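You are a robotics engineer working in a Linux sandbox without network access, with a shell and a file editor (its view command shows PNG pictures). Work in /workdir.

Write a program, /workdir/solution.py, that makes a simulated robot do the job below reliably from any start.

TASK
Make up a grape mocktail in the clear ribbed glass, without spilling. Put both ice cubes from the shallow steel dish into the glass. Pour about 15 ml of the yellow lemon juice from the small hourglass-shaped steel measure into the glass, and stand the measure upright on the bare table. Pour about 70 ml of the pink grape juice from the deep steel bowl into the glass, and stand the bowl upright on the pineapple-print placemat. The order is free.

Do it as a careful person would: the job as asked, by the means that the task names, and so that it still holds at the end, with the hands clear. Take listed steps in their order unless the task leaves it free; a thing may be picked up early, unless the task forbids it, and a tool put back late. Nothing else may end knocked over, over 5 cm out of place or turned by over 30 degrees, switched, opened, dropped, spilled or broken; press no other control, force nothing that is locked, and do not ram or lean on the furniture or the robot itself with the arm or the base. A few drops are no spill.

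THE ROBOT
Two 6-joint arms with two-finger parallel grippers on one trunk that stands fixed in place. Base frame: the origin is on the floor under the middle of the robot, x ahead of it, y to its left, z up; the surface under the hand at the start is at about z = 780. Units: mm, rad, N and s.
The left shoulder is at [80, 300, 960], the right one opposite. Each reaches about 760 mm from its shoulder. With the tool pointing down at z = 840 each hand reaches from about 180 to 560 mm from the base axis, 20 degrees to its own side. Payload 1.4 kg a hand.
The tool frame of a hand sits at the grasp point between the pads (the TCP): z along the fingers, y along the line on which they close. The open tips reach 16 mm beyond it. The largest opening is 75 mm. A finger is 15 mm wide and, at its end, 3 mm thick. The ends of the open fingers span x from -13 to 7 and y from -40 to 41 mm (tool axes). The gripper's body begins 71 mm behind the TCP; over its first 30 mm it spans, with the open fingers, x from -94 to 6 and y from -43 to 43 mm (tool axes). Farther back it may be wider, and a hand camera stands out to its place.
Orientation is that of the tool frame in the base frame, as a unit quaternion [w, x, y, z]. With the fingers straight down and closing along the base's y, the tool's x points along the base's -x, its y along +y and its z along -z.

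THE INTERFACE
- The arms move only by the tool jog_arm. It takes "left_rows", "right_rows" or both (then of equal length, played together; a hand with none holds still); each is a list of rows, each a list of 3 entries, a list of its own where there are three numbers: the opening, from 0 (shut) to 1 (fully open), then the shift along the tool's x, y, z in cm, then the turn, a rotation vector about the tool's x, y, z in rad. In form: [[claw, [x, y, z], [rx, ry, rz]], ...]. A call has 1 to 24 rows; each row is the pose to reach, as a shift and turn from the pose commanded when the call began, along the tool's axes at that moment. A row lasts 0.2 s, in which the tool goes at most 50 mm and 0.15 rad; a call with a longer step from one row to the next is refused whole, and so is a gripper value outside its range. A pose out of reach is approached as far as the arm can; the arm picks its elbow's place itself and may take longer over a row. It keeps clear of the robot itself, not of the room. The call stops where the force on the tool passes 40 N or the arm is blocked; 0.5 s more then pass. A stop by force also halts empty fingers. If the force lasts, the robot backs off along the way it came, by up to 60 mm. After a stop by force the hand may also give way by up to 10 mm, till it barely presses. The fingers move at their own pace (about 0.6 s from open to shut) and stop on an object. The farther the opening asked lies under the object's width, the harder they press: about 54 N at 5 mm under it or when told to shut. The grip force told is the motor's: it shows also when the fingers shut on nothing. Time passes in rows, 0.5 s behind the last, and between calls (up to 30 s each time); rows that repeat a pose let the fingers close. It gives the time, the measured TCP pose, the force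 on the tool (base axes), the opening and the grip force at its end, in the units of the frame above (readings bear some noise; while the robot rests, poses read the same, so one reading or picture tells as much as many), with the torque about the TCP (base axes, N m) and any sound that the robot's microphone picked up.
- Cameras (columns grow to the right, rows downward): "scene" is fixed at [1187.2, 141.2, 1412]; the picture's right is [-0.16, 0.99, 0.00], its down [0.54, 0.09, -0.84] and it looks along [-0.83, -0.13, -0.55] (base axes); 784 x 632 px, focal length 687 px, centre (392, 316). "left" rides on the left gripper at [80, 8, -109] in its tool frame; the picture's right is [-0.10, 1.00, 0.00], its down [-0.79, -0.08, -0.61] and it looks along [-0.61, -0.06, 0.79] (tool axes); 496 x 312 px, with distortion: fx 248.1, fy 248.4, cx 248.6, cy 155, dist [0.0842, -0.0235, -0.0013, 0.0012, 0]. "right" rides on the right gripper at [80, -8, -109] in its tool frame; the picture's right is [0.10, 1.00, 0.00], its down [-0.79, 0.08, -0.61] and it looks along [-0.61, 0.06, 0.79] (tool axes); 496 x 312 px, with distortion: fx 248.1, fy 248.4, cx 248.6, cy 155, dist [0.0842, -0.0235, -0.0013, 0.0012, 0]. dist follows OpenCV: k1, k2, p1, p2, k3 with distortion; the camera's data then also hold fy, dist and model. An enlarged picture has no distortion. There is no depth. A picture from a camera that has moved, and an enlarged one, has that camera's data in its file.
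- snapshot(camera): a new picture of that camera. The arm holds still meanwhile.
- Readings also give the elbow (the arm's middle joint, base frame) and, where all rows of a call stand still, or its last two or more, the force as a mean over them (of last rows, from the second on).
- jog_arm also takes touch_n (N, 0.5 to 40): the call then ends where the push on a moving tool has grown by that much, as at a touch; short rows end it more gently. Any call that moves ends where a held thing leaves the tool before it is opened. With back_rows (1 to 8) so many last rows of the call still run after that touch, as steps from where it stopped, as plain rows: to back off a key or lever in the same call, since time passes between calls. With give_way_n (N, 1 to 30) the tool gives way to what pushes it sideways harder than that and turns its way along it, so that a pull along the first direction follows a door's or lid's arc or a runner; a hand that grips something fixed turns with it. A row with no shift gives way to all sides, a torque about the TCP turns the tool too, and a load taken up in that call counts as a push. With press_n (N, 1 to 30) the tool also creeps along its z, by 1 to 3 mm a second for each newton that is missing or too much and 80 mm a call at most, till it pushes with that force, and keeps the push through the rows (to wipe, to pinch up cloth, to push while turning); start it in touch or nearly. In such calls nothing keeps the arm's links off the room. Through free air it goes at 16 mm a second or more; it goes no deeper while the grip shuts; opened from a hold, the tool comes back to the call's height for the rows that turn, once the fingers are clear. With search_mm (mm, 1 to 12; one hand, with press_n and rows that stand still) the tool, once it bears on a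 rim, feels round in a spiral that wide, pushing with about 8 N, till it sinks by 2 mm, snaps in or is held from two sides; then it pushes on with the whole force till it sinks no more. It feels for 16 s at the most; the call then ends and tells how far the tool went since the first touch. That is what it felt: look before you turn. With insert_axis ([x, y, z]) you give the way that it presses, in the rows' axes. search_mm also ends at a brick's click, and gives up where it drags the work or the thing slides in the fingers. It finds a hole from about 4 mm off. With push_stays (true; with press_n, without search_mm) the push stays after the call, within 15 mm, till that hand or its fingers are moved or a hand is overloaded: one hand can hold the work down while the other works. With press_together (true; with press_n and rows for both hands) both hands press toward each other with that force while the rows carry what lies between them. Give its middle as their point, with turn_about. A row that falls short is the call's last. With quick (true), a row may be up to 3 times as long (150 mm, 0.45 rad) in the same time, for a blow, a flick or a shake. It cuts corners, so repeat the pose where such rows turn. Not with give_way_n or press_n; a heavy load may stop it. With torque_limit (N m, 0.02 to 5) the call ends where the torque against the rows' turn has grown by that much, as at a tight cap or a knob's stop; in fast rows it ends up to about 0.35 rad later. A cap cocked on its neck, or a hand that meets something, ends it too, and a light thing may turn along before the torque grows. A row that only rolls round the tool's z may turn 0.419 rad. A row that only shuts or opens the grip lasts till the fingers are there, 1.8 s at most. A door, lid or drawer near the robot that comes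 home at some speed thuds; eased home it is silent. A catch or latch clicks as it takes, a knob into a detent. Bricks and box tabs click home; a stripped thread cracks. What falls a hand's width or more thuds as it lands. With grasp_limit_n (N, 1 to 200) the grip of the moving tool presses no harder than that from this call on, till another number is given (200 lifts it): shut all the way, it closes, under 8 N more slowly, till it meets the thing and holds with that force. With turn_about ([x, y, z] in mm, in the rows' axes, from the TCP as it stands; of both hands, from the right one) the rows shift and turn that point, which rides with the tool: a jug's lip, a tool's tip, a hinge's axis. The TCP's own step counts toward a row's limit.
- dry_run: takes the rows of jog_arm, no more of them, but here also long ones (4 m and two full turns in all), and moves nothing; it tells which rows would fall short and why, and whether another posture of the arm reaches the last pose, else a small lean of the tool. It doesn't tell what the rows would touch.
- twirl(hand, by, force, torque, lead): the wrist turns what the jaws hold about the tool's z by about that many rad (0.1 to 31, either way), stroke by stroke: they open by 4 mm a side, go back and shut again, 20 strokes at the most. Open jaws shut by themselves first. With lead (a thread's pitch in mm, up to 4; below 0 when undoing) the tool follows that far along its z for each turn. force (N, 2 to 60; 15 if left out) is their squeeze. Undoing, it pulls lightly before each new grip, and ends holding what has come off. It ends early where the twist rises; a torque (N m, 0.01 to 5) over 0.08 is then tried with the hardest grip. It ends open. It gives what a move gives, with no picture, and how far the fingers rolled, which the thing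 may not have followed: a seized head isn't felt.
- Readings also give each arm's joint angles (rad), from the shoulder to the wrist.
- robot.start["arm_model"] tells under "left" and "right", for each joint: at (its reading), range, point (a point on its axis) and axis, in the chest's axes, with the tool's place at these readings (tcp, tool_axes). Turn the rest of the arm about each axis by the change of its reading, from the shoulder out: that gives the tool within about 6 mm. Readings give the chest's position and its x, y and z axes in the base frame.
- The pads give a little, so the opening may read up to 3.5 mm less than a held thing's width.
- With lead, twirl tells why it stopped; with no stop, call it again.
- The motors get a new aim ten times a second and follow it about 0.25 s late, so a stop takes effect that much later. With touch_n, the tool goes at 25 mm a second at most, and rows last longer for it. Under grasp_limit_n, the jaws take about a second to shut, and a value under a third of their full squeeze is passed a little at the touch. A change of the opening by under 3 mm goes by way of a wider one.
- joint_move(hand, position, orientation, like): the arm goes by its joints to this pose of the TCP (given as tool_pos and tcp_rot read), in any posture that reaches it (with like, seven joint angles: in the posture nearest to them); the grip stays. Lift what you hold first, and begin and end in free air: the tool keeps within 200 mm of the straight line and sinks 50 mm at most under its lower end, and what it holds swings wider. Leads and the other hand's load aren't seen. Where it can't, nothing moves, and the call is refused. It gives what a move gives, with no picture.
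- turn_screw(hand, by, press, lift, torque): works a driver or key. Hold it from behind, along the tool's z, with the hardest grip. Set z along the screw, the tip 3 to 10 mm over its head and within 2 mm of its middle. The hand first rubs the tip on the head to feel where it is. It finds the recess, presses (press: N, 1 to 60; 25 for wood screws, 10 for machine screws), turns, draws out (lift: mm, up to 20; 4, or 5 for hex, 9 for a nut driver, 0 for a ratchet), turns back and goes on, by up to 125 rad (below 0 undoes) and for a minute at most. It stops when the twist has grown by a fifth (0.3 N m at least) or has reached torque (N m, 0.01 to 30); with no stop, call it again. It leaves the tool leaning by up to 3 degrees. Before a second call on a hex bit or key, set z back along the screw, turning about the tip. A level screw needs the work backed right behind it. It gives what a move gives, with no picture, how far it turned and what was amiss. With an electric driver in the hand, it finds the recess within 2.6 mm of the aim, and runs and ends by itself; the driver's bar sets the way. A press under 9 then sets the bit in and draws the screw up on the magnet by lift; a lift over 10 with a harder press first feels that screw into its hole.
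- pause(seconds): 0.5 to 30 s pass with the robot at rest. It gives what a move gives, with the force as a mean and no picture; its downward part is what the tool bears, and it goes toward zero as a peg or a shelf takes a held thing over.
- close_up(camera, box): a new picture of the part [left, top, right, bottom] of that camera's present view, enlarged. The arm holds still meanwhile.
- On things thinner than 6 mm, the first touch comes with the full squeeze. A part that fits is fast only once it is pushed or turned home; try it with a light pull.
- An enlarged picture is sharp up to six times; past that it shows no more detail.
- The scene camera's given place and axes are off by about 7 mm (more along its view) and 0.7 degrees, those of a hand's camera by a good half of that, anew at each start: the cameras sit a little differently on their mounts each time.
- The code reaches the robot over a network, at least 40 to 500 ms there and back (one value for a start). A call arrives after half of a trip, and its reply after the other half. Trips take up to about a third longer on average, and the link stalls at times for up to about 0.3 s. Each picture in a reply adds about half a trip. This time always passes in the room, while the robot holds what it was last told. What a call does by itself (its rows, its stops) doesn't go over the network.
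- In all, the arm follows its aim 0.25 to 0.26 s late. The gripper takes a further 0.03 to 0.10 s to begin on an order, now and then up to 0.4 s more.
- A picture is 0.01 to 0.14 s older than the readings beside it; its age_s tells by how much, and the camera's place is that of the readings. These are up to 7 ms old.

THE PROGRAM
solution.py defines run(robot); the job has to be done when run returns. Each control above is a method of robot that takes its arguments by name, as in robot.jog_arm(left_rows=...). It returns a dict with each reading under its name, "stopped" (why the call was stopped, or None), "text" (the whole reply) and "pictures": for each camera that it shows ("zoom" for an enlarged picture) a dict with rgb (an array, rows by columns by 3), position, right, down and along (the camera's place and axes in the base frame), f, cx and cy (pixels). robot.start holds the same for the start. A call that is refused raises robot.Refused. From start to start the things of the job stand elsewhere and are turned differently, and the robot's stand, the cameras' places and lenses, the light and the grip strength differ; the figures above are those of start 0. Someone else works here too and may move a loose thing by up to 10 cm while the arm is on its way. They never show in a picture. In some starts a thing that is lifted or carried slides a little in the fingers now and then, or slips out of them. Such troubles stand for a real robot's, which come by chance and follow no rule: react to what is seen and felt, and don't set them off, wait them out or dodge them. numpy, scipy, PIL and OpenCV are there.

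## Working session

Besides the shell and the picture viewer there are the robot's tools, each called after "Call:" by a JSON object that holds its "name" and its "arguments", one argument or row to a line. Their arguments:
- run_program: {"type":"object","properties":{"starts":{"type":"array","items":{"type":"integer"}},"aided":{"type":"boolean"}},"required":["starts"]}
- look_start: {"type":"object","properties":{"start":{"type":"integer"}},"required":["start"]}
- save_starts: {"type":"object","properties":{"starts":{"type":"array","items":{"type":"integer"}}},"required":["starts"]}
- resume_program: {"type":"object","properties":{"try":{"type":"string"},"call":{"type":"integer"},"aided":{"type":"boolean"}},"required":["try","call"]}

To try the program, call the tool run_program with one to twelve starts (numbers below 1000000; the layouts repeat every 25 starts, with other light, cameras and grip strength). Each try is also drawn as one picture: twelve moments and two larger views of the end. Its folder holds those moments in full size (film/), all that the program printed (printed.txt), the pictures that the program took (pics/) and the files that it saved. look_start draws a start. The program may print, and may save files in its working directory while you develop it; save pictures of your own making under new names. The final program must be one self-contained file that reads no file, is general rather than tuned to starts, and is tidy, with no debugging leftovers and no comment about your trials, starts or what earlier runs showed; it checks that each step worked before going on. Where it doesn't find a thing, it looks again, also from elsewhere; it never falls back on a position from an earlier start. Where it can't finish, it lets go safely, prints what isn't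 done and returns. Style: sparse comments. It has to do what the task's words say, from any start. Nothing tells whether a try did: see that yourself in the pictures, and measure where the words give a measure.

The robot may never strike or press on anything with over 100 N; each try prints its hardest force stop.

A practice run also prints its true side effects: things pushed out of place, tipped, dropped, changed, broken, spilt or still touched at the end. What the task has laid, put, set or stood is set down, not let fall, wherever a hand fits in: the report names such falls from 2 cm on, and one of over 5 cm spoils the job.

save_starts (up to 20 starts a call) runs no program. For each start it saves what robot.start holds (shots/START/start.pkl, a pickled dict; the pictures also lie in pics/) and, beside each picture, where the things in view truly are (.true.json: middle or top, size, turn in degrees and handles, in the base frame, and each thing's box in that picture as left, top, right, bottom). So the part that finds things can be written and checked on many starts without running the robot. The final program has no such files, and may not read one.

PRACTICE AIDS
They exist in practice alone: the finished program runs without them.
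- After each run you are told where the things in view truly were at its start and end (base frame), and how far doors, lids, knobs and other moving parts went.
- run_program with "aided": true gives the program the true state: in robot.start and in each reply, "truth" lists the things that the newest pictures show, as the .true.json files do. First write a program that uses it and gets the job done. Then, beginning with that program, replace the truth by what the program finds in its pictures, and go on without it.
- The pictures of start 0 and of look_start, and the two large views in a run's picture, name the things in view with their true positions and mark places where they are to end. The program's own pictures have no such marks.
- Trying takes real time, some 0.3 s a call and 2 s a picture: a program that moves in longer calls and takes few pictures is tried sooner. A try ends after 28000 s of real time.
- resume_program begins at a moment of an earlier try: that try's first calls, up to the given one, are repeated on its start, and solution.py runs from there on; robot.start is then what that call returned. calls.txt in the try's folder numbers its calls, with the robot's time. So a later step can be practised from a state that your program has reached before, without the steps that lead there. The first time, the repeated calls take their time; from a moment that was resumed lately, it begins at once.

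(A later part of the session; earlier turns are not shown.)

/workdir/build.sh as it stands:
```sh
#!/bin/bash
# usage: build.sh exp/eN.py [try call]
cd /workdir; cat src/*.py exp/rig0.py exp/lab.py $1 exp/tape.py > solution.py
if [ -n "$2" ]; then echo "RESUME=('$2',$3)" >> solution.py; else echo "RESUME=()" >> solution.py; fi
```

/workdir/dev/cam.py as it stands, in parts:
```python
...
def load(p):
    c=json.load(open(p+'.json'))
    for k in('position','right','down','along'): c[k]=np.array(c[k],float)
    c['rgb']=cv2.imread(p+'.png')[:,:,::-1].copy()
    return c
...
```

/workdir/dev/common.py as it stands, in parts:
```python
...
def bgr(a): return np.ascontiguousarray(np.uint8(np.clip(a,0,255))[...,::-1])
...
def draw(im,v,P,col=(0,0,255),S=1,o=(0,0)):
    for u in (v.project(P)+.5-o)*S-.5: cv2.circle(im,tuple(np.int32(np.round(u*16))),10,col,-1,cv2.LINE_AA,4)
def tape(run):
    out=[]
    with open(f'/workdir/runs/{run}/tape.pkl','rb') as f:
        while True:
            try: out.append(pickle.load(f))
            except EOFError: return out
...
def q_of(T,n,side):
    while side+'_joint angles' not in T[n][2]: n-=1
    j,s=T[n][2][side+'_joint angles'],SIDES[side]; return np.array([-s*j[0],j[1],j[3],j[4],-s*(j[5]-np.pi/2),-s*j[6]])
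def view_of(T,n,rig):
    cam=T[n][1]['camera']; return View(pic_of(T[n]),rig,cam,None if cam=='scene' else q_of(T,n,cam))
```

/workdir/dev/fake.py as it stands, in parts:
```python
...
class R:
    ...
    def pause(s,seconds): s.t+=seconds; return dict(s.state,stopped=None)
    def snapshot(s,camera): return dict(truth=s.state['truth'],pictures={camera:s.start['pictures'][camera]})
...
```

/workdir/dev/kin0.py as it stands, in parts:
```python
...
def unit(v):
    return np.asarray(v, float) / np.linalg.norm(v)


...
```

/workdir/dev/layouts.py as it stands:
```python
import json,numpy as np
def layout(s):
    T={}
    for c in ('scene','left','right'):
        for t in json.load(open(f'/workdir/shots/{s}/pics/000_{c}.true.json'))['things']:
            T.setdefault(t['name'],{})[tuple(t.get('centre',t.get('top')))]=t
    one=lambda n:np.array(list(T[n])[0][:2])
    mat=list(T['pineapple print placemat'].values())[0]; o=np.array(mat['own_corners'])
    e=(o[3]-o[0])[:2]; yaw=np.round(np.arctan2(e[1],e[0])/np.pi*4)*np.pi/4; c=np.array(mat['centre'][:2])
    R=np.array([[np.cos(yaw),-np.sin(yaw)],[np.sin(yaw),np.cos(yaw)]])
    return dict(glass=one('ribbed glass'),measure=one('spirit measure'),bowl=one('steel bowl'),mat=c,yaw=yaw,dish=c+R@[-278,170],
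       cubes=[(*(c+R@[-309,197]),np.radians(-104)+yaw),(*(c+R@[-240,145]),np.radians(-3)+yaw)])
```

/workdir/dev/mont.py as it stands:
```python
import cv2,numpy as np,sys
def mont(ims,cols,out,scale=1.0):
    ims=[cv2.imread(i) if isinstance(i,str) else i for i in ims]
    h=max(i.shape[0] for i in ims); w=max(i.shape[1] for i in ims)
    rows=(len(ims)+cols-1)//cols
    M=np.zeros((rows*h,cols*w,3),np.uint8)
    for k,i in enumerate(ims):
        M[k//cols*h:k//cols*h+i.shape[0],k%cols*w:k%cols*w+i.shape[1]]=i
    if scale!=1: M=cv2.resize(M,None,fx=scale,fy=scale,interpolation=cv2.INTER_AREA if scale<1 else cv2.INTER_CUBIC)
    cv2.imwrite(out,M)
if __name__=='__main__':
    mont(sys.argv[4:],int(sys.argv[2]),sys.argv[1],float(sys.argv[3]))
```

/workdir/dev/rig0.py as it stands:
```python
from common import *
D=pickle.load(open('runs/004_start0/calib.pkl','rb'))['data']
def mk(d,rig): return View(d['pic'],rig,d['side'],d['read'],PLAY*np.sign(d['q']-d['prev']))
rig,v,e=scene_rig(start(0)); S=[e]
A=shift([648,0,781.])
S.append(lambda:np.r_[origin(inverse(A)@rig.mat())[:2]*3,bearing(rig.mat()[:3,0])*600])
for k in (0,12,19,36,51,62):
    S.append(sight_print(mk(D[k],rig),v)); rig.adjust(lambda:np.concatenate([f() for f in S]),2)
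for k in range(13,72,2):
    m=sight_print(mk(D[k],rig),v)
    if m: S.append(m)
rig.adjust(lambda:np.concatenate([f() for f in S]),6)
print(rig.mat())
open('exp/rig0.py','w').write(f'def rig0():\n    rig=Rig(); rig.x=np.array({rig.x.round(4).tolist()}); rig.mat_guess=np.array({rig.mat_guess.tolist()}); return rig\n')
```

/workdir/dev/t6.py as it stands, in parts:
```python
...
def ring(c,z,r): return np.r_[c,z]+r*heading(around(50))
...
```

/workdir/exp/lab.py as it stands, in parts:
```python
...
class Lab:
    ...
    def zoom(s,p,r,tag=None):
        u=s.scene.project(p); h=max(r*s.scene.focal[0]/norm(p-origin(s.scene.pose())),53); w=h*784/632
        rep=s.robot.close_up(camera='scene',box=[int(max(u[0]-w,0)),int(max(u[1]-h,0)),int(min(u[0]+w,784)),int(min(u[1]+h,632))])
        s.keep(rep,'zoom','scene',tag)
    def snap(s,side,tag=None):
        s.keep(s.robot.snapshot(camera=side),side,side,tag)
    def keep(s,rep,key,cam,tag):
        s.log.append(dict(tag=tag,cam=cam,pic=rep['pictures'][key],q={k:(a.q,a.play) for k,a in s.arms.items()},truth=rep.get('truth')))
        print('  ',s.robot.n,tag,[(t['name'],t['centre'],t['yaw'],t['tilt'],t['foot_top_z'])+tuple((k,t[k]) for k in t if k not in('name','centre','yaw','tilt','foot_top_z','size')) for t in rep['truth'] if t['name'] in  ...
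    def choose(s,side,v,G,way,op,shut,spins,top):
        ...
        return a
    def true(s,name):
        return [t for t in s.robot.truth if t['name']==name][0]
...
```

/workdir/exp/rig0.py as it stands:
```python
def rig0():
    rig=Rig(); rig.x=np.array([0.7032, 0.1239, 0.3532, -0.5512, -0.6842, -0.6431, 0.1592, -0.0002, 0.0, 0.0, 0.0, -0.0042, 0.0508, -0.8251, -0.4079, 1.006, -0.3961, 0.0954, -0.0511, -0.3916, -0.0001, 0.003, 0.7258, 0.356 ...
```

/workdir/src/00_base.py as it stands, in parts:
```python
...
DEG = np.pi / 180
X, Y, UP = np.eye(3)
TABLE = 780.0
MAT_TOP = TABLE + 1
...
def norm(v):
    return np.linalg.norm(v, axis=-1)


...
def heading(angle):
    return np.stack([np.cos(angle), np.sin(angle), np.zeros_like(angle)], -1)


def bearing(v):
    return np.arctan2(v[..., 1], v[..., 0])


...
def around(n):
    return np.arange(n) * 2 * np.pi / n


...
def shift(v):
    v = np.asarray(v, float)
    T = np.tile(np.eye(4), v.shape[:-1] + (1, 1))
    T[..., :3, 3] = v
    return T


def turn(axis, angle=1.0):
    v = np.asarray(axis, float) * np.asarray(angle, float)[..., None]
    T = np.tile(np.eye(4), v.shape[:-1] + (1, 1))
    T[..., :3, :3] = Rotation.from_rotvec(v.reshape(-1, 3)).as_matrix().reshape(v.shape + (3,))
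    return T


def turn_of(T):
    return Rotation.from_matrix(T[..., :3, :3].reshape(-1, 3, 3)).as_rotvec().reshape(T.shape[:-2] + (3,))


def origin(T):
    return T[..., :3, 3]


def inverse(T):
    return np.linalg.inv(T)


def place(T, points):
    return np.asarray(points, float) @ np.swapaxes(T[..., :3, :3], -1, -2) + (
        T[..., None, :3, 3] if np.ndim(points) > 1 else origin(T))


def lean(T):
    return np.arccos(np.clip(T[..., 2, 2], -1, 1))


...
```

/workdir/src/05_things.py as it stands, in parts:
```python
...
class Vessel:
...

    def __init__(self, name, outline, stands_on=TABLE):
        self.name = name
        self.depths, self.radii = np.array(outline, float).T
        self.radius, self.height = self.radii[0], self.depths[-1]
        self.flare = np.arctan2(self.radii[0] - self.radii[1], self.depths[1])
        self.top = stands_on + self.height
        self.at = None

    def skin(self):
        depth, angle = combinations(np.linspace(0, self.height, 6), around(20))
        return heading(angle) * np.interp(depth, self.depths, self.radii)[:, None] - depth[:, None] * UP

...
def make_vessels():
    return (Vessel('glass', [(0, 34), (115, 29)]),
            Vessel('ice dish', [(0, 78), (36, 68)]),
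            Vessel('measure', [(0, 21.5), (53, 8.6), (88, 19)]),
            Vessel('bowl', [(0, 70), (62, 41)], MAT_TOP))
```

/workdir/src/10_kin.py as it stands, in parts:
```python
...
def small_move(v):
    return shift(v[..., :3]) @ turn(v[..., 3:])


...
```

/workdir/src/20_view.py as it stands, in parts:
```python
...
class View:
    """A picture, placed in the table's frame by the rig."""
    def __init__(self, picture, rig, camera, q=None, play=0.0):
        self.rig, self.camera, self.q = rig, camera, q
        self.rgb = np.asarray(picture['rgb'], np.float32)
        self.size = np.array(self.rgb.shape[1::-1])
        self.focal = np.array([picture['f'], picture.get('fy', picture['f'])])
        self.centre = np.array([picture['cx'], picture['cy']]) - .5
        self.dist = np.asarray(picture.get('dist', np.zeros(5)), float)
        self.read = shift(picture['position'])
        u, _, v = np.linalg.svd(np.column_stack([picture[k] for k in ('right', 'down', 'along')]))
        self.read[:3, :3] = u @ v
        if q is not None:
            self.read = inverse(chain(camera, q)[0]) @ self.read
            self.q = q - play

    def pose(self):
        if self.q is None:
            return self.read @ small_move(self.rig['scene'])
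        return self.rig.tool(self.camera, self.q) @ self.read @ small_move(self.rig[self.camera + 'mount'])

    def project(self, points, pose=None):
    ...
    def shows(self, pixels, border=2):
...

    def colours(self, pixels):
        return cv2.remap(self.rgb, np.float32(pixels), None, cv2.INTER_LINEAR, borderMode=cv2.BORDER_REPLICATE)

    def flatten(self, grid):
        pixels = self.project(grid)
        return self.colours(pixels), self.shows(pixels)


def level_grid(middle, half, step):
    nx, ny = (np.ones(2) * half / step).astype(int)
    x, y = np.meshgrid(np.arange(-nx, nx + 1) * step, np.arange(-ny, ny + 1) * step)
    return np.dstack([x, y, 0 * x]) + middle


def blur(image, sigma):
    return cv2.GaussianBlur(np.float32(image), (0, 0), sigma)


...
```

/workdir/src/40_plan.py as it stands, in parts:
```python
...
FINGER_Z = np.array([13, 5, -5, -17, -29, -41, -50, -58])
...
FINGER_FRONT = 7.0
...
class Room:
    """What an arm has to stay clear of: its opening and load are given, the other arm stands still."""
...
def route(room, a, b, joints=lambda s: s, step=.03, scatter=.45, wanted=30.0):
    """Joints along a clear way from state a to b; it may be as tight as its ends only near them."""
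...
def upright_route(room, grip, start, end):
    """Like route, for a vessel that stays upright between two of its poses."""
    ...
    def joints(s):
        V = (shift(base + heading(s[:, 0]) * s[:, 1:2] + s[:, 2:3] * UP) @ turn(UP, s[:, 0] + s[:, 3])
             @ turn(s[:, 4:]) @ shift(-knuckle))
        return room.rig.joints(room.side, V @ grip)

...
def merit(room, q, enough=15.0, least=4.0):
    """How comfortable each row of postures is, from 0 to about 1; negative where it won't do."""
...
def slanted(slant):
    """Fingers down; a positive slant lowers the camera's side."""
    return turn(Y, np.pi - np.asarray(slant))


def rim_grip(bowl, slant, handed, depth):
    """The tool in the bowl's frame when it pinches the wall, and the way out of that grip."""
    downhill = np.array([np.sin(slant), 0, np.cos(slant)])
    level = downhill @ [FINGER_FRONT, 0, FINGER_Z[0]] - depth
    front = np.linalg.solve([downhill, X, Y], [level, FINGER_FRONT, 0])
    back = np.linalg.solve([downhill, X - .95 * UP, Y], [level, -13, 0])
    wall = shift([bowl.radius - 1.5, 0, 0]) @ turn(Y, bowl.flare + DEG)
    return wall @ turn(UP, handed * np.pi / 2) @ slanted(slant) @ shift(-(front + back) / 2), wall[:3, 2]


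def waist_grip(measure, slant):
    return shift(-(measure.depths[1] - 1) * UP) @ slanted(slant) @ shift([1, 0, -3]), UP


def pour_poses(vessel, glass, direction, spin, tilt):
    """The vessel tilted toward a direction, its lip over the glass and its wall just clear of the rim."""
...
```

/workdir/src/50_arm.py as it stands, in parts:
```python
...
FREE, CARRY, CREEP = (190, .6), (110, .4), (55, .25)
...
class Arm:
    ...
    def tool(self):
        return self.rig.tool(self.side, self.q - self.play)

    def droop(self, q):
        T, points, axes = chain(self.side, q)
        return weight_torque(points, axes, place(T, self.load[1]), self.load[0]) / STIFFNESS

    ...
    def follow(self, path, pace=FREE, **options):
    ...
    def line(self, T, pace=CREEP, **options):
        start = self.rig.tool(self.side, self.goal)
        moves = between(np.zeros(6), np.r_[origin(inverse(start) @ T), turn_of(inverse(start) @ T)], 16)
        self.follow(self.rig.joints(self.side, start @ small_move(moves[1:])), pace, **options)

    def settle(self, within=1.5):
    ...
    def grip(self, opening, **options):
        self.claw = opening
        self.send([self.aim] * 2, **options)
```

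View /workdir/view/a.png

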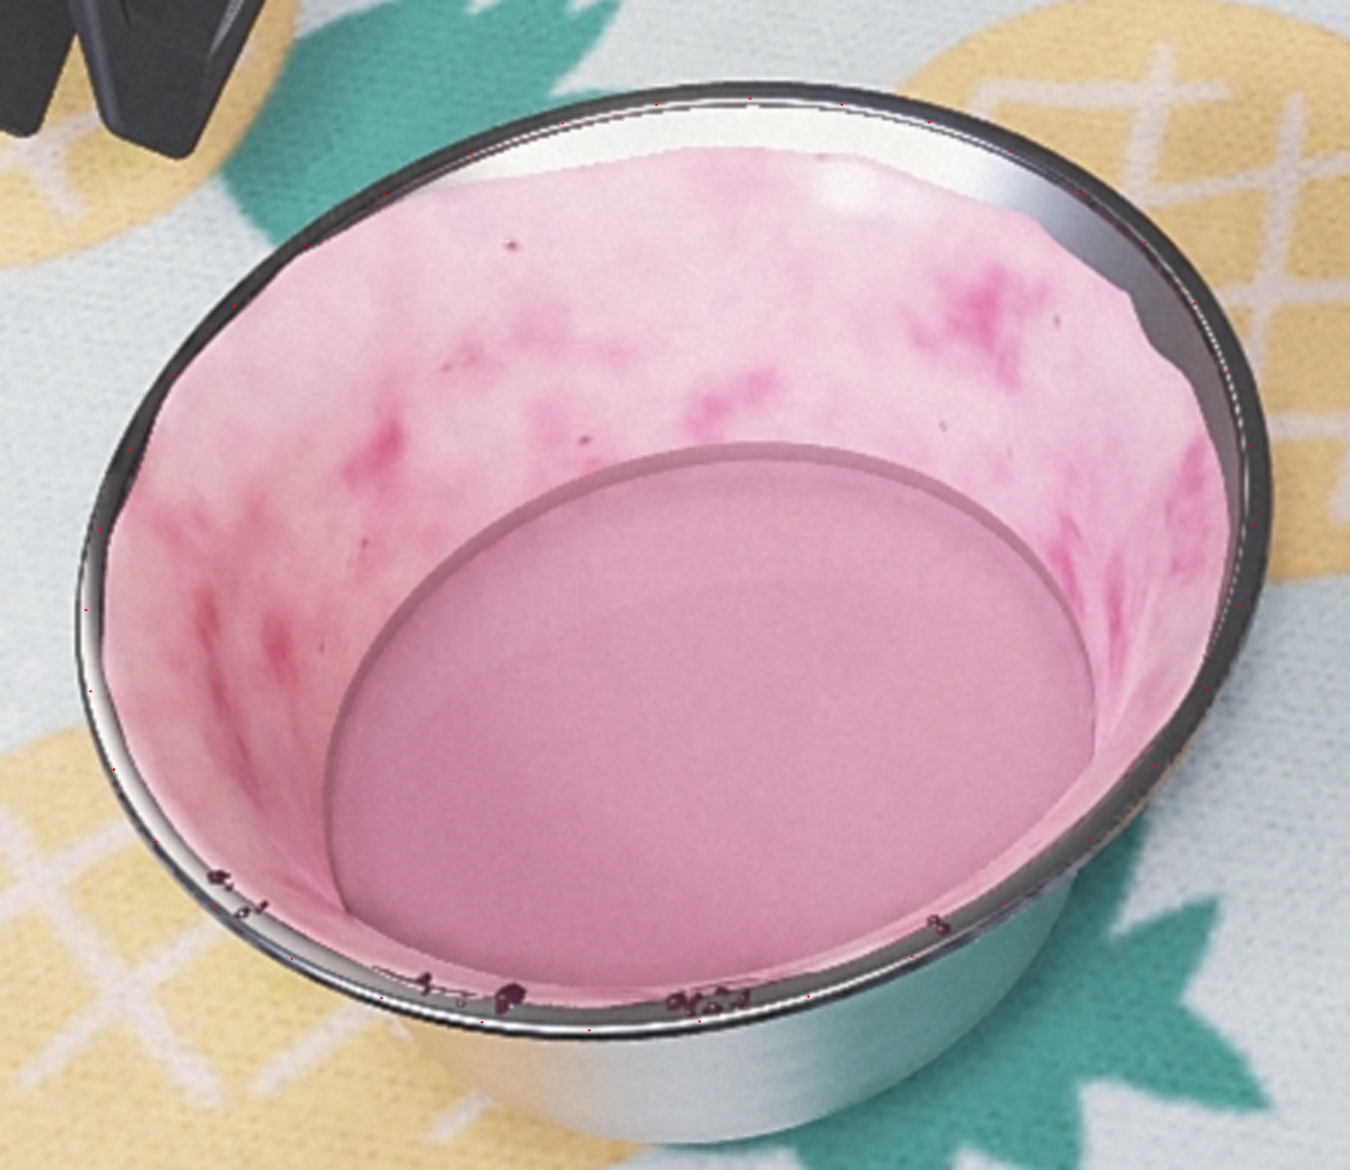

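View /workdir/view/b.png

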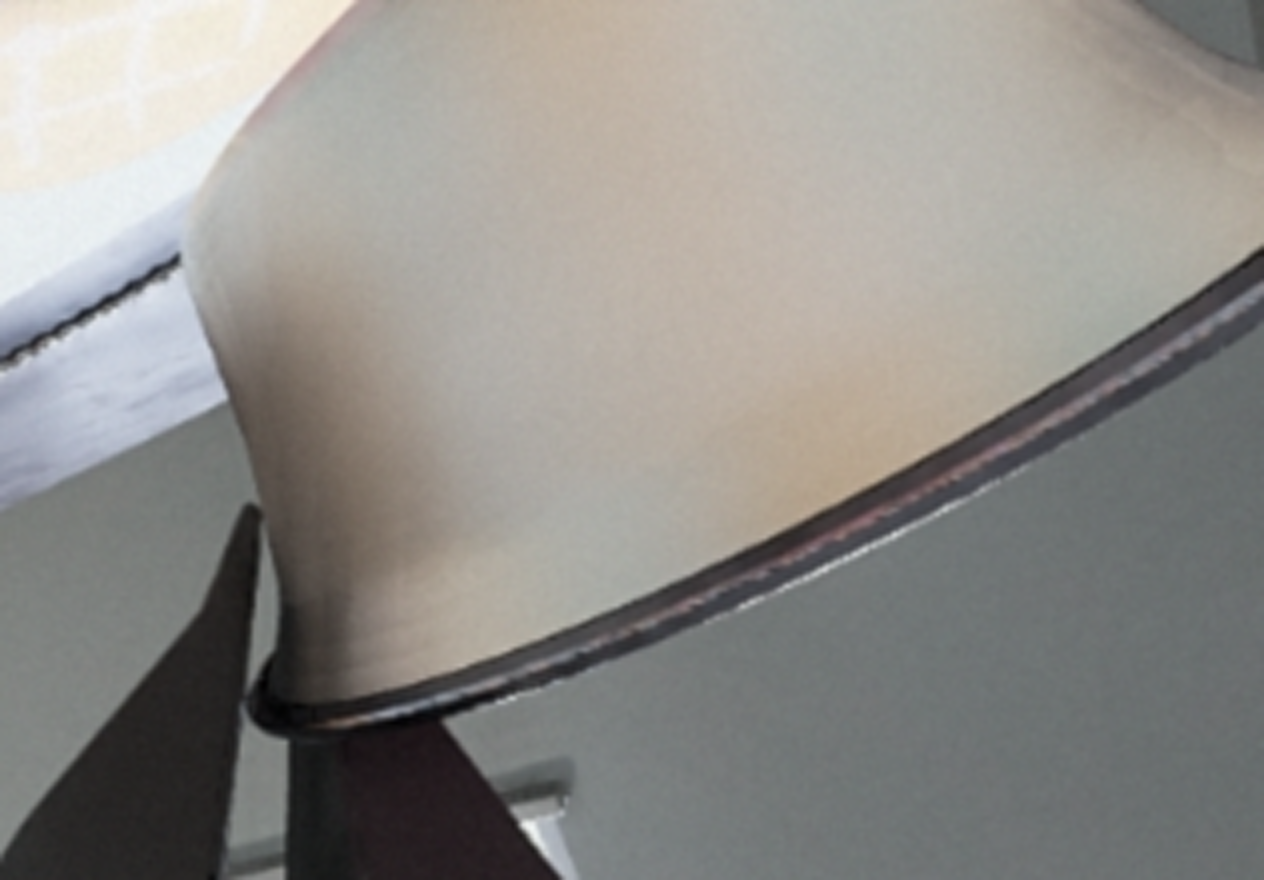

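```bash
cd /workdir && python3 - <<'E'
s=open('src/05_things.py').read()
s=s.replace('''    def __init__(self, name, outline, stands_on=TABLE):
        self.name = name
''','''    def __init__(self, name, outline, bead, stands_on=TABLE):
        self.name, self.bead = name, bead
''')
s=s.replace('''    def skin(self):''','''    def ring(self, n=72):
        return heading(around(n)) * (self.radius - self.bead) - self.bead * UP

    def skin(self):''')
s=s.replace("(115, 29)])","(115, 29)], .9)").replace("(36, 68)])","(36, 68)], 1.3)").replace("(88, 19)])","(88, 19)], .4)").replace("(62, 41)], MAT_TOP)","(62, 41)], 1.3, MAT_TOP)")
open('src/05_things.py','w').write(s)
s=open('src/20_view.py').read()
s=s.replace('''        if q is not None:
            self.read = inverse(chain''','''        self.edge_maps = {}
        if q is not None:
            self.read = inverse(chain''')
s=s.replace('''    def colours(self, pixels):
        return cv2.remap(self.rgb, np.float32(pixels), None, cv2.INTER_LINEAR, borderMode=cv2.BORDER_REPLICATE)
''','''    def colours(self, pixels):
        return sample(self.rgb, pixels)

    def edges(self, width):
        """Edge strength against the local contrast, as a vector at twice the edge's angle, smeared to a width."""
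        level = max(round(2 * np.log2(width)), -1)
        if not self.edge_maps:
            gy, gx = np.gradient(np.sqrt(blur(self.rgb, .8) + 10), axis=(0, 1))
            xx, yy, xy = (gx * gx).sum(-1), (gy * gy).sum(-1), (gx * gy).sum(-1)
            usual = .5 * (xx + yy) + blur(xx + yy, 3) + 4 * np.median(xx + yy) + 1e-3
            self.edge_maps[-1] = np.float32(np.dstack([xx - yy, 2 * xy]) / usual[..., None])
        if level not in self.edge_maps:
            self.edge_maps[level] = blur(self.edge_maps[-1], 2 ** (level / 2)) * (1 + 2 ** level) ** .4
        return self.edge_maps[level]
''')
s=s.replace('''def level_grid(''','''def sample(image, pixels):
    rows = np.float32(pixels).reshape(-1, *np.shape(pixels)[-2:])
    values = [cv2.remap(image, part, None, cv2.INTER_LINEAR, borderMode=cv2.BORDER_REPLICATE)
              for part in np.array_split(rows, len(rows) // 30000 + 1)]
    return np.concatenate(values).reshape(np.shape(pixels)[:-1] + image.shape[2:])


def level_grid(''')
open('src/20_view.py','w').write(s)
E
cat > src/30_find.py <<'E'
# Finding things

def rim_edges(view, vessel, poses, width=.1):
    """For each pose and each point of the rim: the edge strength there, and whether the view shows it."""
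    camera = view.pose()
    points = place(poses, vessel.ring())
    pixels = view.project(points, camera)
    scale = view.focal[0] / norm(points - origin(camera))
    along = unit(np.roll(pixels, -1, -2) - np.roll(pixels, 1, -2) + 1e-9)
    facing = np.sign(((origin(camera) - origin(poses)) * poses[..., :3, 2]).sum(-1))
    outward = along[..., ::-1] * [-1, 1] * facing[..., None, None]
    double = np.stack([outward[..., 0] ** 2 - outward[..., 1] ** 2, 2 * outward.prod(-1)], -1)
    edges, bead = view.edges(width * np.median(scale)), outward * (scale * vessel.bead)[..., None]
    strength = ((.75 * sample(edges, pixels + bead) + .25 * sample(edges, pixels - bead)) * double).sum(-1)
    return strength, view.shows(pixels)


def rim_score(views, vessel, poses, width=.1):
    return sum(np.multiply(*rim_edges(view, vessel, poses, width)).mean(-1) for view in views)


def climb(score, count, widths):
    """Best parameters (each of spread 1) by random search that narrows along with the edges' width."""
    rng = np.random.default_rng(0)
    x = rng.normal(size=(2500, count)) * rng.uniform(.1, 1.3, (2500, 1))
    for width in widths:
        best = x[np.argsort(.004 * (x * x).sum(1) - score(x, width))[:30]]
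        a, b, c = best[rng.integers(0, 30, (3, 600))]
        x = np.vstack([best, a + (b - c) * rng.uniform(0, .8, (600, 1)) + rng.normal(size=a.shape) * width / 25])
    return best[0]


def fit_held(views, vessel, tool, grip, spread):
    """The tool in the frame of the vessel that it holds."""
    def poses(x):
        return tool @ small_move(x * spread) @ inverse(grip)

    x = climb(lambda x, width: rim_score(views, vessel, poses(x), width), 6, np.geomspace(2.5, .15, 12))
    return inverse(poses(x)) @ tool


E
cat > dev/t8.py <<'E'
from common import *
rig=rig0(); T=tape('009_start0'); bowl=make_vessels()[3]
L=pickle.load(open('runs/008_start0/log.pkl','rb'))
q8=L[0]['q']['right'][0]
cases=[([View(L[0]['pic'],rig,'scene'),View(L[1]['pic'],rig,'right',q8)],q8,55,21.5),([view_of(T,9,rig),view_of(T,11,rig)],q_of(T,9,'right'),55,30),([view_of(T,7,rig)],q_of(T,7,'right'),55,30),([view_of(T,20,rig)],q_of(T,20,'right'),45,38)]
ims=[]
for views,q,sl,de in cases:
    G,_=rim_grip(bowl,sl*DEG,1,de); tool=rig.tool('right',q)
    for v in views[1:]: v.q=q
    print('nominal',origin(G),'y',G[:3,1],'z',G[:3,2])
    for vs in ([views]+[[v] for v in views] if len(views)>1 else [views]):
        t0=time.time(); F=fit_held(vs,bowl,tool,G,np.array([4,2,4,.16,.16,.16])); V=tool@inverse(F)
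        N=turn(UP,-bearing(-F[:3,1]))@F
        print(len(vs),vs[0].camera,'centre',place(V,[0,0,-31]),'tilt',round(lean(V)/DEG,1),'| tcp',origin(N),'wall',round(np.arcsin(N[2,1])/DEG,1),'slant',round(np.arcsin(abs(N[1,2]))/DEG,1),[round(float(rim_score([v],bowl,V)),2) for v in views],round(time.time()-t0,1))
        if vs is views:
            for v in views:
                im=bgr(v.rgb); draw(im,v,place(V,bowl.ring())); ims.append(im)
for i,im in enumerate(ims): cv2.imwrite(f'view/t{i}.png',im)
E
python3 dev/t8.py; python3 dev/mont.py view/m.png 2 1 view/t[0-3].png
```

```text
nominal [64.85  8.07 -7.46] y [-0.9   0.    0.44] z [-0.25  0.82 -0.52]
2 scene centre [727.07 -55.74 846.64] tilt 15.2 | tcp [64.94  0.54 -6.07] wall 41.0 slant 58.0 [0.77, 0.22] 0.4
1 scene centre [726.88 -55.91 846.35] tilt 16.0 | tcp [65.07 -0.33 -6.46] wall 41.7 slant 58.9 [0.81, 0.16] 0.1
1 right centre [750.96 -58.3  855.19] tilt 12.1 | tcp [ 70.09 -10.87  -9.67] wall 36.7 slant 47.1 [0.06, 0.47] 0.1
nominal [ 61.11  15.   -15.1 ] y [-0.9   0.    0.44] z [-0.25  0.82 -0.52]
2 scene centre [734.87 -55.73 849.25] tilt 10.2 | tcp [ 58.     1.76 -14.14] wall 36.5 slant 59.3 [0.75, 0.16] 0.3
1 scene centre [735.95 -55.37 850.44] tilt 10.2 | tcp [ 58.55   1.3  -15.55] wall 36.6 slant 58.9 [0.73, 0.07] 0.1
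1 right centre [757.67 -60.13 867.81] tilt 19.1 | tcp [ 60.75  -4.31 -15.59] wall 22.8 slant 34.6 [-0.01, 0.39] 0.1
nominal [ 61.11  15.   -15.1 ] y [-0.9   0.    0.44] z [-0.25  0.82 -0.52]
1 scene centre [744.28 -51.83 819.87] tilt 7.4 | tcp [ 57.6    0.96 -16.57] wall 36.6 slant 59.1 [0.8] 0.2
nominal [ 58.02  12.47 -21.43] y [-0.9   0.    0.44] z [-0.31  0.71 -0.64]
1 scene centre [749.87 -58.   817.61] tilt 3.3 | tcp [ 56.73  -0.58 -24.51] wall 30.3 slant 47.0 [0.79] 0.2
```

View /workdir/view/m.png

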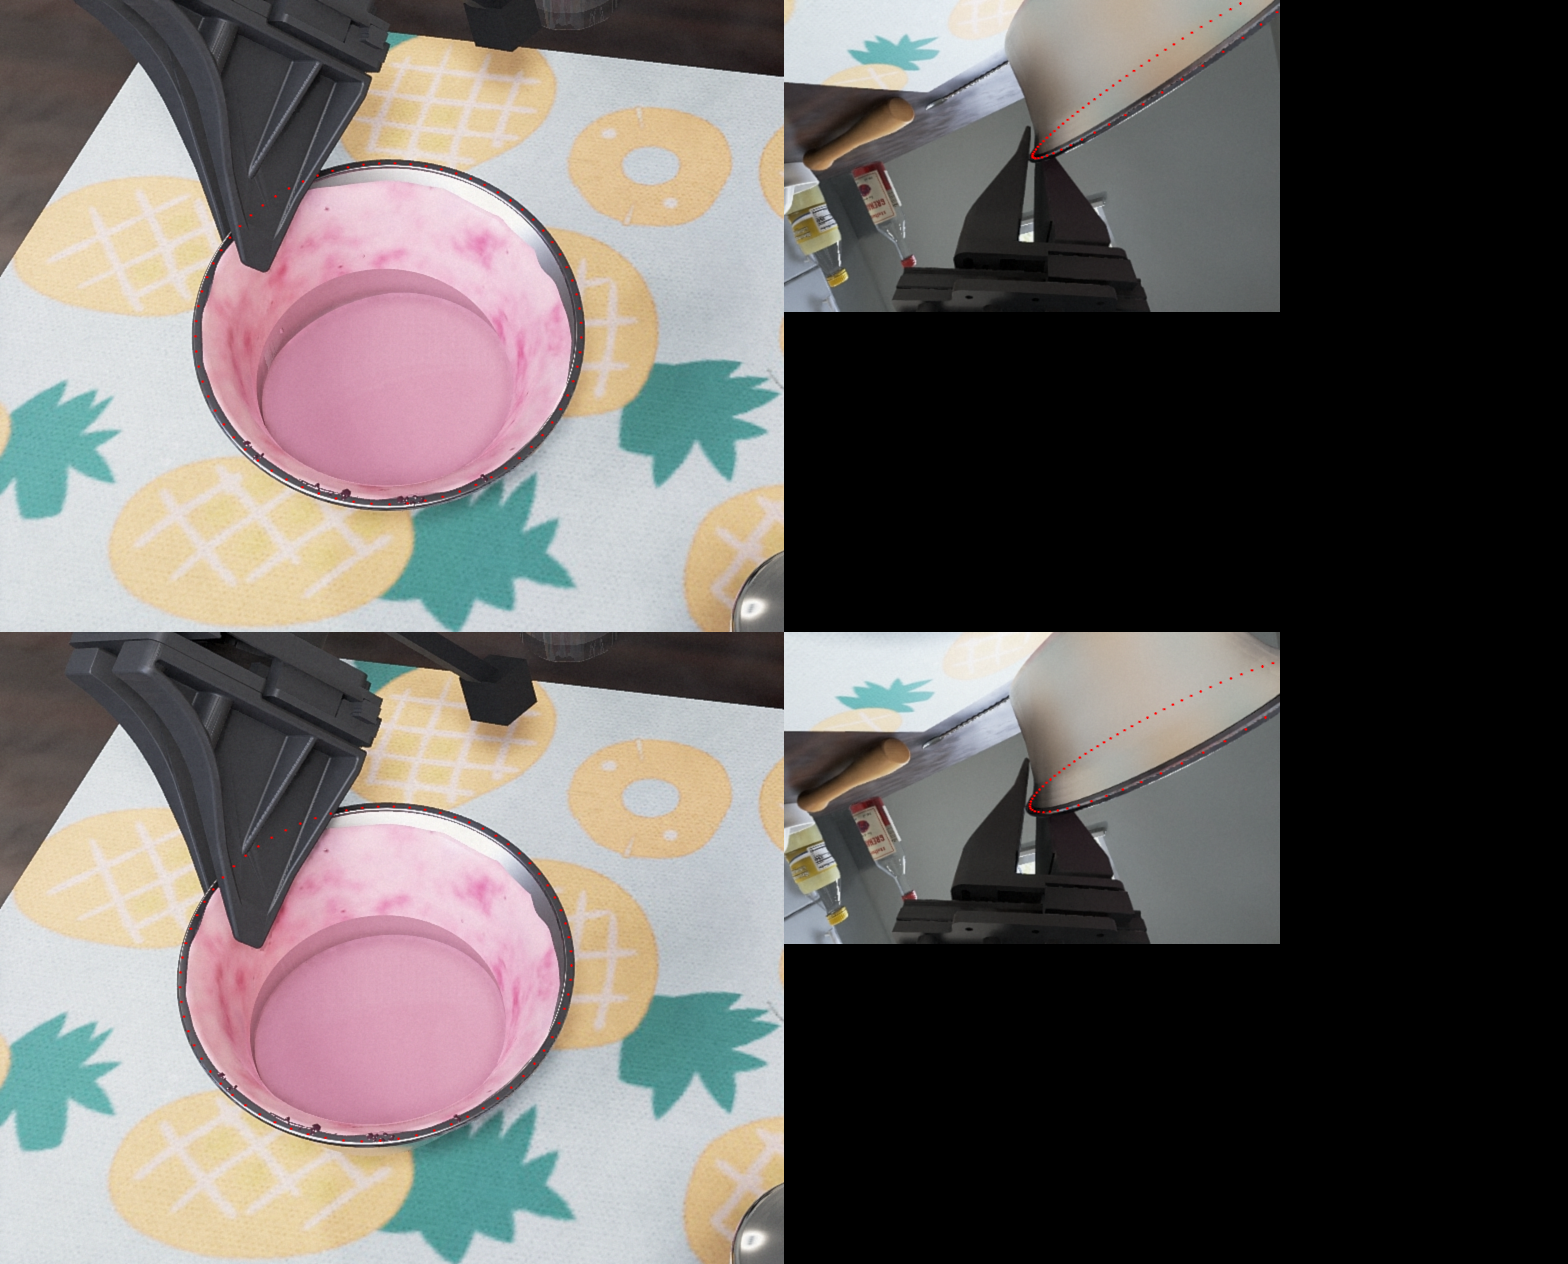

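```bash
cd /workdir && python3 - <<'E'
s=open('src/40_plan.py').read()
a=s.index("def rim_grip("); b=s.index("def waist_grip")
s=s[:a]+'''def rim_grip(bowl, slant, handed, depth=18):
    """The tool in the bowl's frame when it pinches the wall, and the way out of that grip."""
    # The outer finger bridges from the rim's bead to the wall.
    bridge = depth + min(FINGER_FRONT / np.sin(slant), FINGER_Z[0] / np.cos(slant))
    wall = shift([bowl.radius - 3, 0, -bowl.bead]) @ turn(Y, bowl.flare + np.arctan(4.6 / bridge))
    return wall @ shift(-depth * UP) @ turn(UP, handed * np.pi / 2) @ slanted(slant), wall[:3, 2]


'''+s[b:]
open('src/40_plan.py','w').write(s)
s=open('src/30_find.py').read()
s=s.replace('''    return strength, view.shows(pixels)
''','''    near_side = ((origin(camera) - points) * (points - origin(poses)[..., None, :])).sum(-1) > 0
    return strength, view.shows(pixels) & (near_side | (facing > 0)[..., None])
''')
open('src/30_find.py','w').write(s)
s=open('exp/lab.py').read()
s=s.replace("        s.keep(rep,'zoom','scene',tag)\n","        s.keep(rep,'zoom','scene',tag); return View(rep['pictures']['zoom'],s.rig,'scene')\n")
s=s.replace("        s.keep(s.robot.snapshot(camera=side),side,side,tag)\n","        rep=s.robot.snapshot(camera=side); s.keep(rep,side,side,tag); a=s.arms[side]; return View(rep['pictures'][side],s.rig,side,a.q,a.play)\n")
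s=s.replace("    def true(s,name):","""    def held(s,side,v,G,tag):
        a=s.arms[side]; V=a.tool()@inverse(G); views=[s.zoom(origin(V),v.radius+50,tag),s.snap(side,tag)]
        F=fit_held(views,v,a.tool(),G,np.array([4,2,4,.1,.1,.1])); V=a.tool()@inverse(F); N=turn(UP,-bearing(-F[:3,1]))@F
        F=turn(UP,-turn_of(F@inverse(G))[2])@F
        print('HELD centre',place(V,[0,0,-v.height/2]),'tilt',round(lean(V)/DEG,1),'| tcp',origin(N),'wall',round(np.arcsin(N[2,1])/DEG,1),'slant',round(np.arcsin(abs(N[1,2]))/DEG,1),'change',origin(inverse(G)@F),turn_of(inverse(G)@F)/DEG,a.opening)
        return F
    def true(s,name):""")
open('exp/lab.py','w').write(s)
E
cat > exp/e3.py <<'E'
def run(robot):
    s=Lab(robot); s.watch=['steel bowl']; rig=s.rig; side='right'; a=s.arms[side]; v=s.bowl
    a.line(shift(80*UP)@a.tool(),FREE); others=s.V[:3]
    for slant,depth,move in ((57,17,[-50,-30,0]),(45,22,[-40,-60,0]),(25,22,None)):
        G,way=rim_grip(v,slant*DEG,1,depth)
        A=around(72); P=shift(v.at)@turn(UP,A[:,None])@shift(np.array([0*way,50*UP,60*way]))@G
        m=merit(Room(rig,side,others,None,30),rig.joints(side,P)); k=m.argmax(); print('GRIP',slant,depth,m[k],A[k]/DEG)
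        if m[k]<0: continue
        V0=shift(v.at)@turn(UP,A[k]); a.claw=30
        a.follow(route(Room(rig,side,s.V),a.goal,rig.joints(side,V0@shift(60*way)@G)))
        a.line(V0@G); a.settle(); a.grip(0); s.zoom(v.at,v.radius+50,'shut'); o=a.opening
        a.load=(.25,place(inverse(G),[0,0,-40]))
        a.line(shift(50*UP)@V0@G); print('lift err',a.q-a.goal,'droop',a.droop(a.goal),o,a.opening,'arm tilt',lean(a.tool()@inverse(G))/DEG); s.held(side,v,G,'lifted')
        if move is None: break
        V0=shift(move)@V0; a.line(shift(50*UP)@V0@G); a.line(V0@G); a.load=(0,np.zeros(3)); a.grip(30); a.line(V0@shift(60*way)@G)
        s.zoom(origin(V0),v.radius+50,'down'); t=s.true('steel bowl'); v.at[:2]=t['centre'][:2] if t['foot_top_z'] else origin(V0)[:2]
    s.glass=make_vessels()[0]; s.glass.at=np.array([590,-20,870.])
    _,g,d=s.choose(side,v,G,way,30,5,np.radians(np.arange(75,286,15)),85)
    room=Room(rig,side,others,None,5,place(inverse(G),v.skin()))
    a.follow(upright_route(room,G,shift(50*UP)@V0,pour_poses(v,s.glass,g,d,np.array(0.))),CARRY)
    a.follow(s.rig.joints('right',pour_poses(v,s.glass,g,d,np.linspace(0,50,40)*DEG)@G),(110,.5))
    s.zoom(s.glass.at,120,'flow')
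    a.follow(s.rig.joints('right',pour_poses(v,s.glass,g,d,np.linspace(50,85,40)*DEG)@G),(110,.5))
    robot.pause(seconds=2); s.held(side,v,G,'empty')
E
./build.sh exp/e3.py; python3 dev/t8.py; python3 dev/fake.py 2>&1 | cut -c1-220 | grep -v "^  "
```

```text
nominal [ 55.05   0.   -19.17] y [-0.83  0.    0.56] z [-0.32  0.82 -0.48]
2 scene centre [743.61 -54.83 854.31] tilt 13.4 | tcp [ 69.98  -1.55 -10.72] wall 37.6 slant 46.0 [0.37, 0.35] 0.4
1 scene centre [727.41 -55.77 846.93] tilt 15.9 | tcp [65.22 -0.52 -7.06] wall 41.6 slant 58.7 [0.8, 0.04] 0.1
1 right centre [738.74 -64.54 857.25] tilt 14.1 | tcp [ 59.01  -2.03 -12.06] wall 38.2 slant 45.6 [0.09, 0.38] 0.1
nominal [ 51.16   0.   -26.78] y [-0.85  0.    0.53] z [-0.3   0.82 -0.49]
2 scene centre [735.08 -55.9  849.49] tilt 10.5 | tcp [ 58.     1.75 -14.8 ] wall 36.9 slant 59.0 [0.77, 0.12] 0.4
1 scene centre [735.01 -56.01 849.58] tilt 10.7 | tcp [ 57.91   1.77 -15.05] wall 37.1 slant 59.0 [0.76, 0.09] 0.1
1 right centre [745.46 -71.35 876.16] tilt 18.2 | tcp [ 45.7   -3.67 -33.81] wall 32.3 slant 35.1 [-0.01, 0.37] 0.1
nominal [ 51.16   0.   -26.78] y [-0.85  0.    0.53] z [-0.3   0.82 -0.49]
1 scene centre [744.57 -51.75 820.24] tilt 7.3 | tcp [ 57.71   0.83 -16.9 ] wall 36.5 slant 59.0 [0.8] 0.2
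nominal [ 47.68   0.   -34.02] y [-0.86  0.    0.51] z [-0.36  0.71 -0.61]
1 scene centre [749.52 -58.22 817.16] tilt 3.3 | tcp [ 56.38  -0.41 -24.11] wall 30.3 slant 47.0 [0.79] 0.2
GRIP 57 17 1.137599745310074 244.99999999999997
lift err [ 0.004 -0.031 -0.024 -0.052  0.004  0.023] droop [ 0.     0.021  0.015  0.058  0.002 -0.018] 0.0 0.0 arm tilt 6.632126860719939
HELD centre [737.17  -43.739 931.686] tilt 22.0 | tcp [ 56.245   1.801 -20.865] wall 18.6 slant 59.9 change [ 2.68  -2.503  5.443] [  7.74   -2.316 -14.89 ] 0.0
GRIP 45 22 1.1340103305334364 219.99999999999997
lift err [ 0.003 -0.03  -0.023 -0.045  0.012  0.02 ] droop [ 0.     0.019  0.014  0.05  -0.006 -0.015] 0.0 0.0 arm tilt 6.10877840273045
HELD centre [694.122 -66.136 905.954] tilt 17.6 | tcp [ 58.186   9.491 -12.302] wall 22.4 slant 40.5 change [-10.929   1.071  -0.579] [ 9.234  3.493 -5.962] 0.0
GRIP 25 22 1.1325401984020378 230.0
lift err [ 0.004 -0.028 -0.022 -0.036 -0.008  0.017] droop [ 0.     0.018  0.012  0.042  0.015 -0.011] 0.0 0.0 arm tilt 4.927458150712474
HELD centre [ 650.699 -134.417  905.122] tilt 18.0 | tcp [ 53.4     7.773 -23.196] wall 23.9 slant 13.1 change [-0.754 -0.624  4.218] [9.561 9.251 1.997] 0.0
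plan 1.1325401984020378 1.0105862818492384 230.0 119.99999999999999 135.0 [ 0.134  0.762  1.574  0.112 -0.041  0.935] [ 0.078  0.922  0.988  0.601 -0.351  0.543] [ 0.67   0.648  1.587 -0.437  0.982 -0.422]
HELD centre [620.771 -59.471 968.054] tilt 81.2 | tcp [ 56.166  -9.627 -19.272] wall 34.1 slant 33.2 change [ 4.151 -0.93  -3.403] [-3.407 -5.725 -2.406] 0.0
sim time 58.0
```

Call:
{"name": "run_program", "arguments": {
  "starts": [0],
  "aided": true
}}

```text
start 0: the program ran to its end; ended at 59 s after 43 calls; force stops 0; side effects: juice bowl tipped; spilled 90 ml or g; juice bowl is still touched; something was spilt; picture: runs/010_start0/film.png
truly, at the start (base frame, mm): ice cube middle [339.0, 197.0, 792.0], turned -104.0 degrees; ribbed glass middle [426.0, -60.0, 838.0], turned -100.0 degrees; ice cube middle [408.0, 145.0, 792.0], turned -3.0 degrees; spirit measure middle [368.0, -212.0, 824.0], turned -96.0 degrees; dark wooden table top [670.0, 0.0, 780.0], turned -90.0 degrees; steel bowl middle [728.0, -50.0, 812.0], turned 82.0 degrees; pineapple print placemat middle [648.0, 0.0, 781.0], its own corners [[468.0, 260.0, 781.0], [468.0, -260.0, 781.0], [828.0, -260.0, 781.0], [828.0, 260.0, 781.0]], 100% lying open; ice dish middle [370.0, 170.0, 798.0], turned -90.0 degrees; black grape middle [524.0, 340.0, 791.0], turned -83.0 degrees; black grape middle [515.0, 364.0, 790.0], turned -174.0 degrees; black grape middle [510.0, 391.0, 791.0], turned 67.0 degrees; black grape middle [556.0, 336.0, 791.0], turned 39.0 degrees; black grape middle [557.0, 369.0, 791.0], turned 119.0 degrees; grape dish middle [560.0, 375.0, 798.0], turned -90.0 degrees; black grape middle [586.0, 353.0, 790.0], turned -62.0 degrees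; black grape middle [594.0, 331.0, 791.0], turned -145.0 degrees
truly, at the end (base frame, mm): ice cube middle [339.0, 197.0, 792.0], turned -104.0 degrees; ribbed glass middle [426.0, -60.0, 838.0], turned -100.0 degrees; ice cube middle [408.0, 145.0, 792.0], turned -3.0 degrees; spirit measure middle [368.0, -212.0, 824.0], turned -96.0 degrees; dark wooden table top [670.0, 0.0, 780.0], turned -90.0 degrees; steel bowl middle [616.0, -58.0, 966.0], turned 57.0 degrees; pineapple print placemat middle [648.0, 0.0, 781.0], its own corners [[468.0, 260.0, 781.0], [468.0, -260.0, 781.0], [828.0, -260.0, 781.0], [828.0, 260.0, 781.0]], 100% lying open; ice dish middle [370.0, 170.0, 798.0], turned -90.0 degrees; black grape middle [524.0, 340.0, 791.0], turned -83.0 degrees; black grape middle [515.0, 364.0, 790.0], turned -174.0 degrees; black grape middle [510.0, 391.0, 791.0], turned 67.0 degrees; black grape middle [556.0, 336.0, 791.0], turned 39.0 degrees; black grape middle [557.0, 369.0, 791.0], turned 119.0 degrees; grape dish middle [560.0, 375.0, 798.0], turned -90.0 degrees; black grape middle [586.0, 353.0, 790.0], turned -62.0 degrees; black grape middle [594.0, 331.0, 791.0], turned -145.0 degrees
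GRIP 57 17 1.137599745310074 244.99999999999997
   7 shut [('steel bowl', [728.0, -49.0, 813.0], 84.0, 1, [780.0, 846.0])]
lift err [ 0.004  0.011 -0.013 -0.     0.005  0.011] droop [ 0.     0.021  0.015  0.058  0.002 -0.018] 6.0 6.0 arm tilt 0.4761303932131351
   9 lifted [('steel bowl', [728.0, -49.0, 858.0], 84.0, 1, [825.0, 891.0])]
   10 lifted [('steel bowl', [728.0, -49.0, 858.0], 84.0, 1, [825.0, 891.0])]
HELD centre [726.884 -48.43  858.033] tilt 1.8 | tcp [ 56.125   4.609 -13.594] wall 36.7 slant 55.0 change [-2.486  1.688  2.491] [0.059 1.323 1.632] 6.0
   15 down [('steel bowl', [677.0, -78.0, 812.0], 83.0, 0, [781.0, 843.0])]
GRIP 45 22 1.1340106880574254 219.99999999999997
   19 shut [('steel bowl', [678.0, -78.0, 813.0], 82.0, 2, [779.0, 848.0])]
lift err [ 0.003  0.002  0.01  -0.017  0.002  0.008] droop [ 0.     0.019  0.014  0.05  -0.006 -0.015] 6.0 6.0 arm tilt 0.520917193051525
   21 lifted [('steel bowl', [679.0, -78.0, 859.0], 82.0, 2, [825.0, 894.0])]
   22 lifted [('steel bowl', [679.0, -78.0, 859.0], 82.0, 2, [825.0, 894.0])]
HELD centre [680.734 -76.795 861.491] tilt 3.3 | tcp [ 57.449  -1.005 -18.602] wall 30.7 slant 43.9 change [-0.499 -1.496 -2.737] [ 2.213  0.784 -1.486] 6.0
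   27 down [('steel bowl', [640.0, -135.0, 812.0], 83.0, 0, [781.0, 843.0])]
GRIP 25 22 1.1325402091702972 230.0
   33 shut [('steel bowl', [642.0, -136.0, 814.0], 80.0, 3, [779.0, 849.0])]
lift err [ 0.006  0.006 -0.009  0.001  0.005  0.005] droop [ 0.     0.018  0.013  0.042  0.015 -0.011] 6.0 6.0 arm tilt 0.10825976940829751
   35 lifted [('steel bowl', [643.0, -135.0, 864.0], 80.0, 3, [829.0, 900.0])]
   36 lifted [('steel bowl', [643.0, -135.0, 864.0], 80.0, 3, [829.0, 900.0])]
HELD centre [ 643.894 -134.383  865.621] tilt 3.2 | tcp [ 55.302  -3.589 -21.34 ] wall 29.7 slant 27.2 change [ 2.756 -0.864 -0.007] [ 1.921 -1.605 -2.016] 6.0
plan 1.1325402091702972 1.013126903398397 230.0 119.99999999999999 135.0 [ 0.144  0.771  1.557  0.119 -0.035  0.943] [ 0.078  0.922  0.988  0.601 -0.351  0.543] [ 0.67   0.648  1.587 -0.437  0.982 -0.422]
   39 flow [('steel bowl', [630.0, -87.0, 924.0], 99.0, 47, [840.0, 1008.0])]
   42 empty [('steel bowl', [616.0, -58.0, 966.0], 57.0, 81, [875.0, 1057.0])]
   43 empty [('steel bowl', [616.0, -58.0, 966.0], 57.0, 81, [875.0, 1057.0])]
HELD centre [614.139 -57.438 965.56 ] tilt 80.7 | tcp [ 53.648  -4.004 -20.389] wall 29.8 slant 28.9 change [2.432 1.003 0.203] [ 1.409 -2.859 -2.65 ] 5.8
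```

```bash
cd /workdir; P=runs/010_start0; ls $P/pics/*.png | tail -4; python3 dev/mont.py view/m.png 2 1 $(ls $P/pics/*.png | tail -5)
```

```text
runs/010_start0/pics/043_right.png
runs/010_start0/pics/047_zoom.png
runs/010_start0/pics/051_zoom.png
runs/010_start0/pics/052_right.png
```

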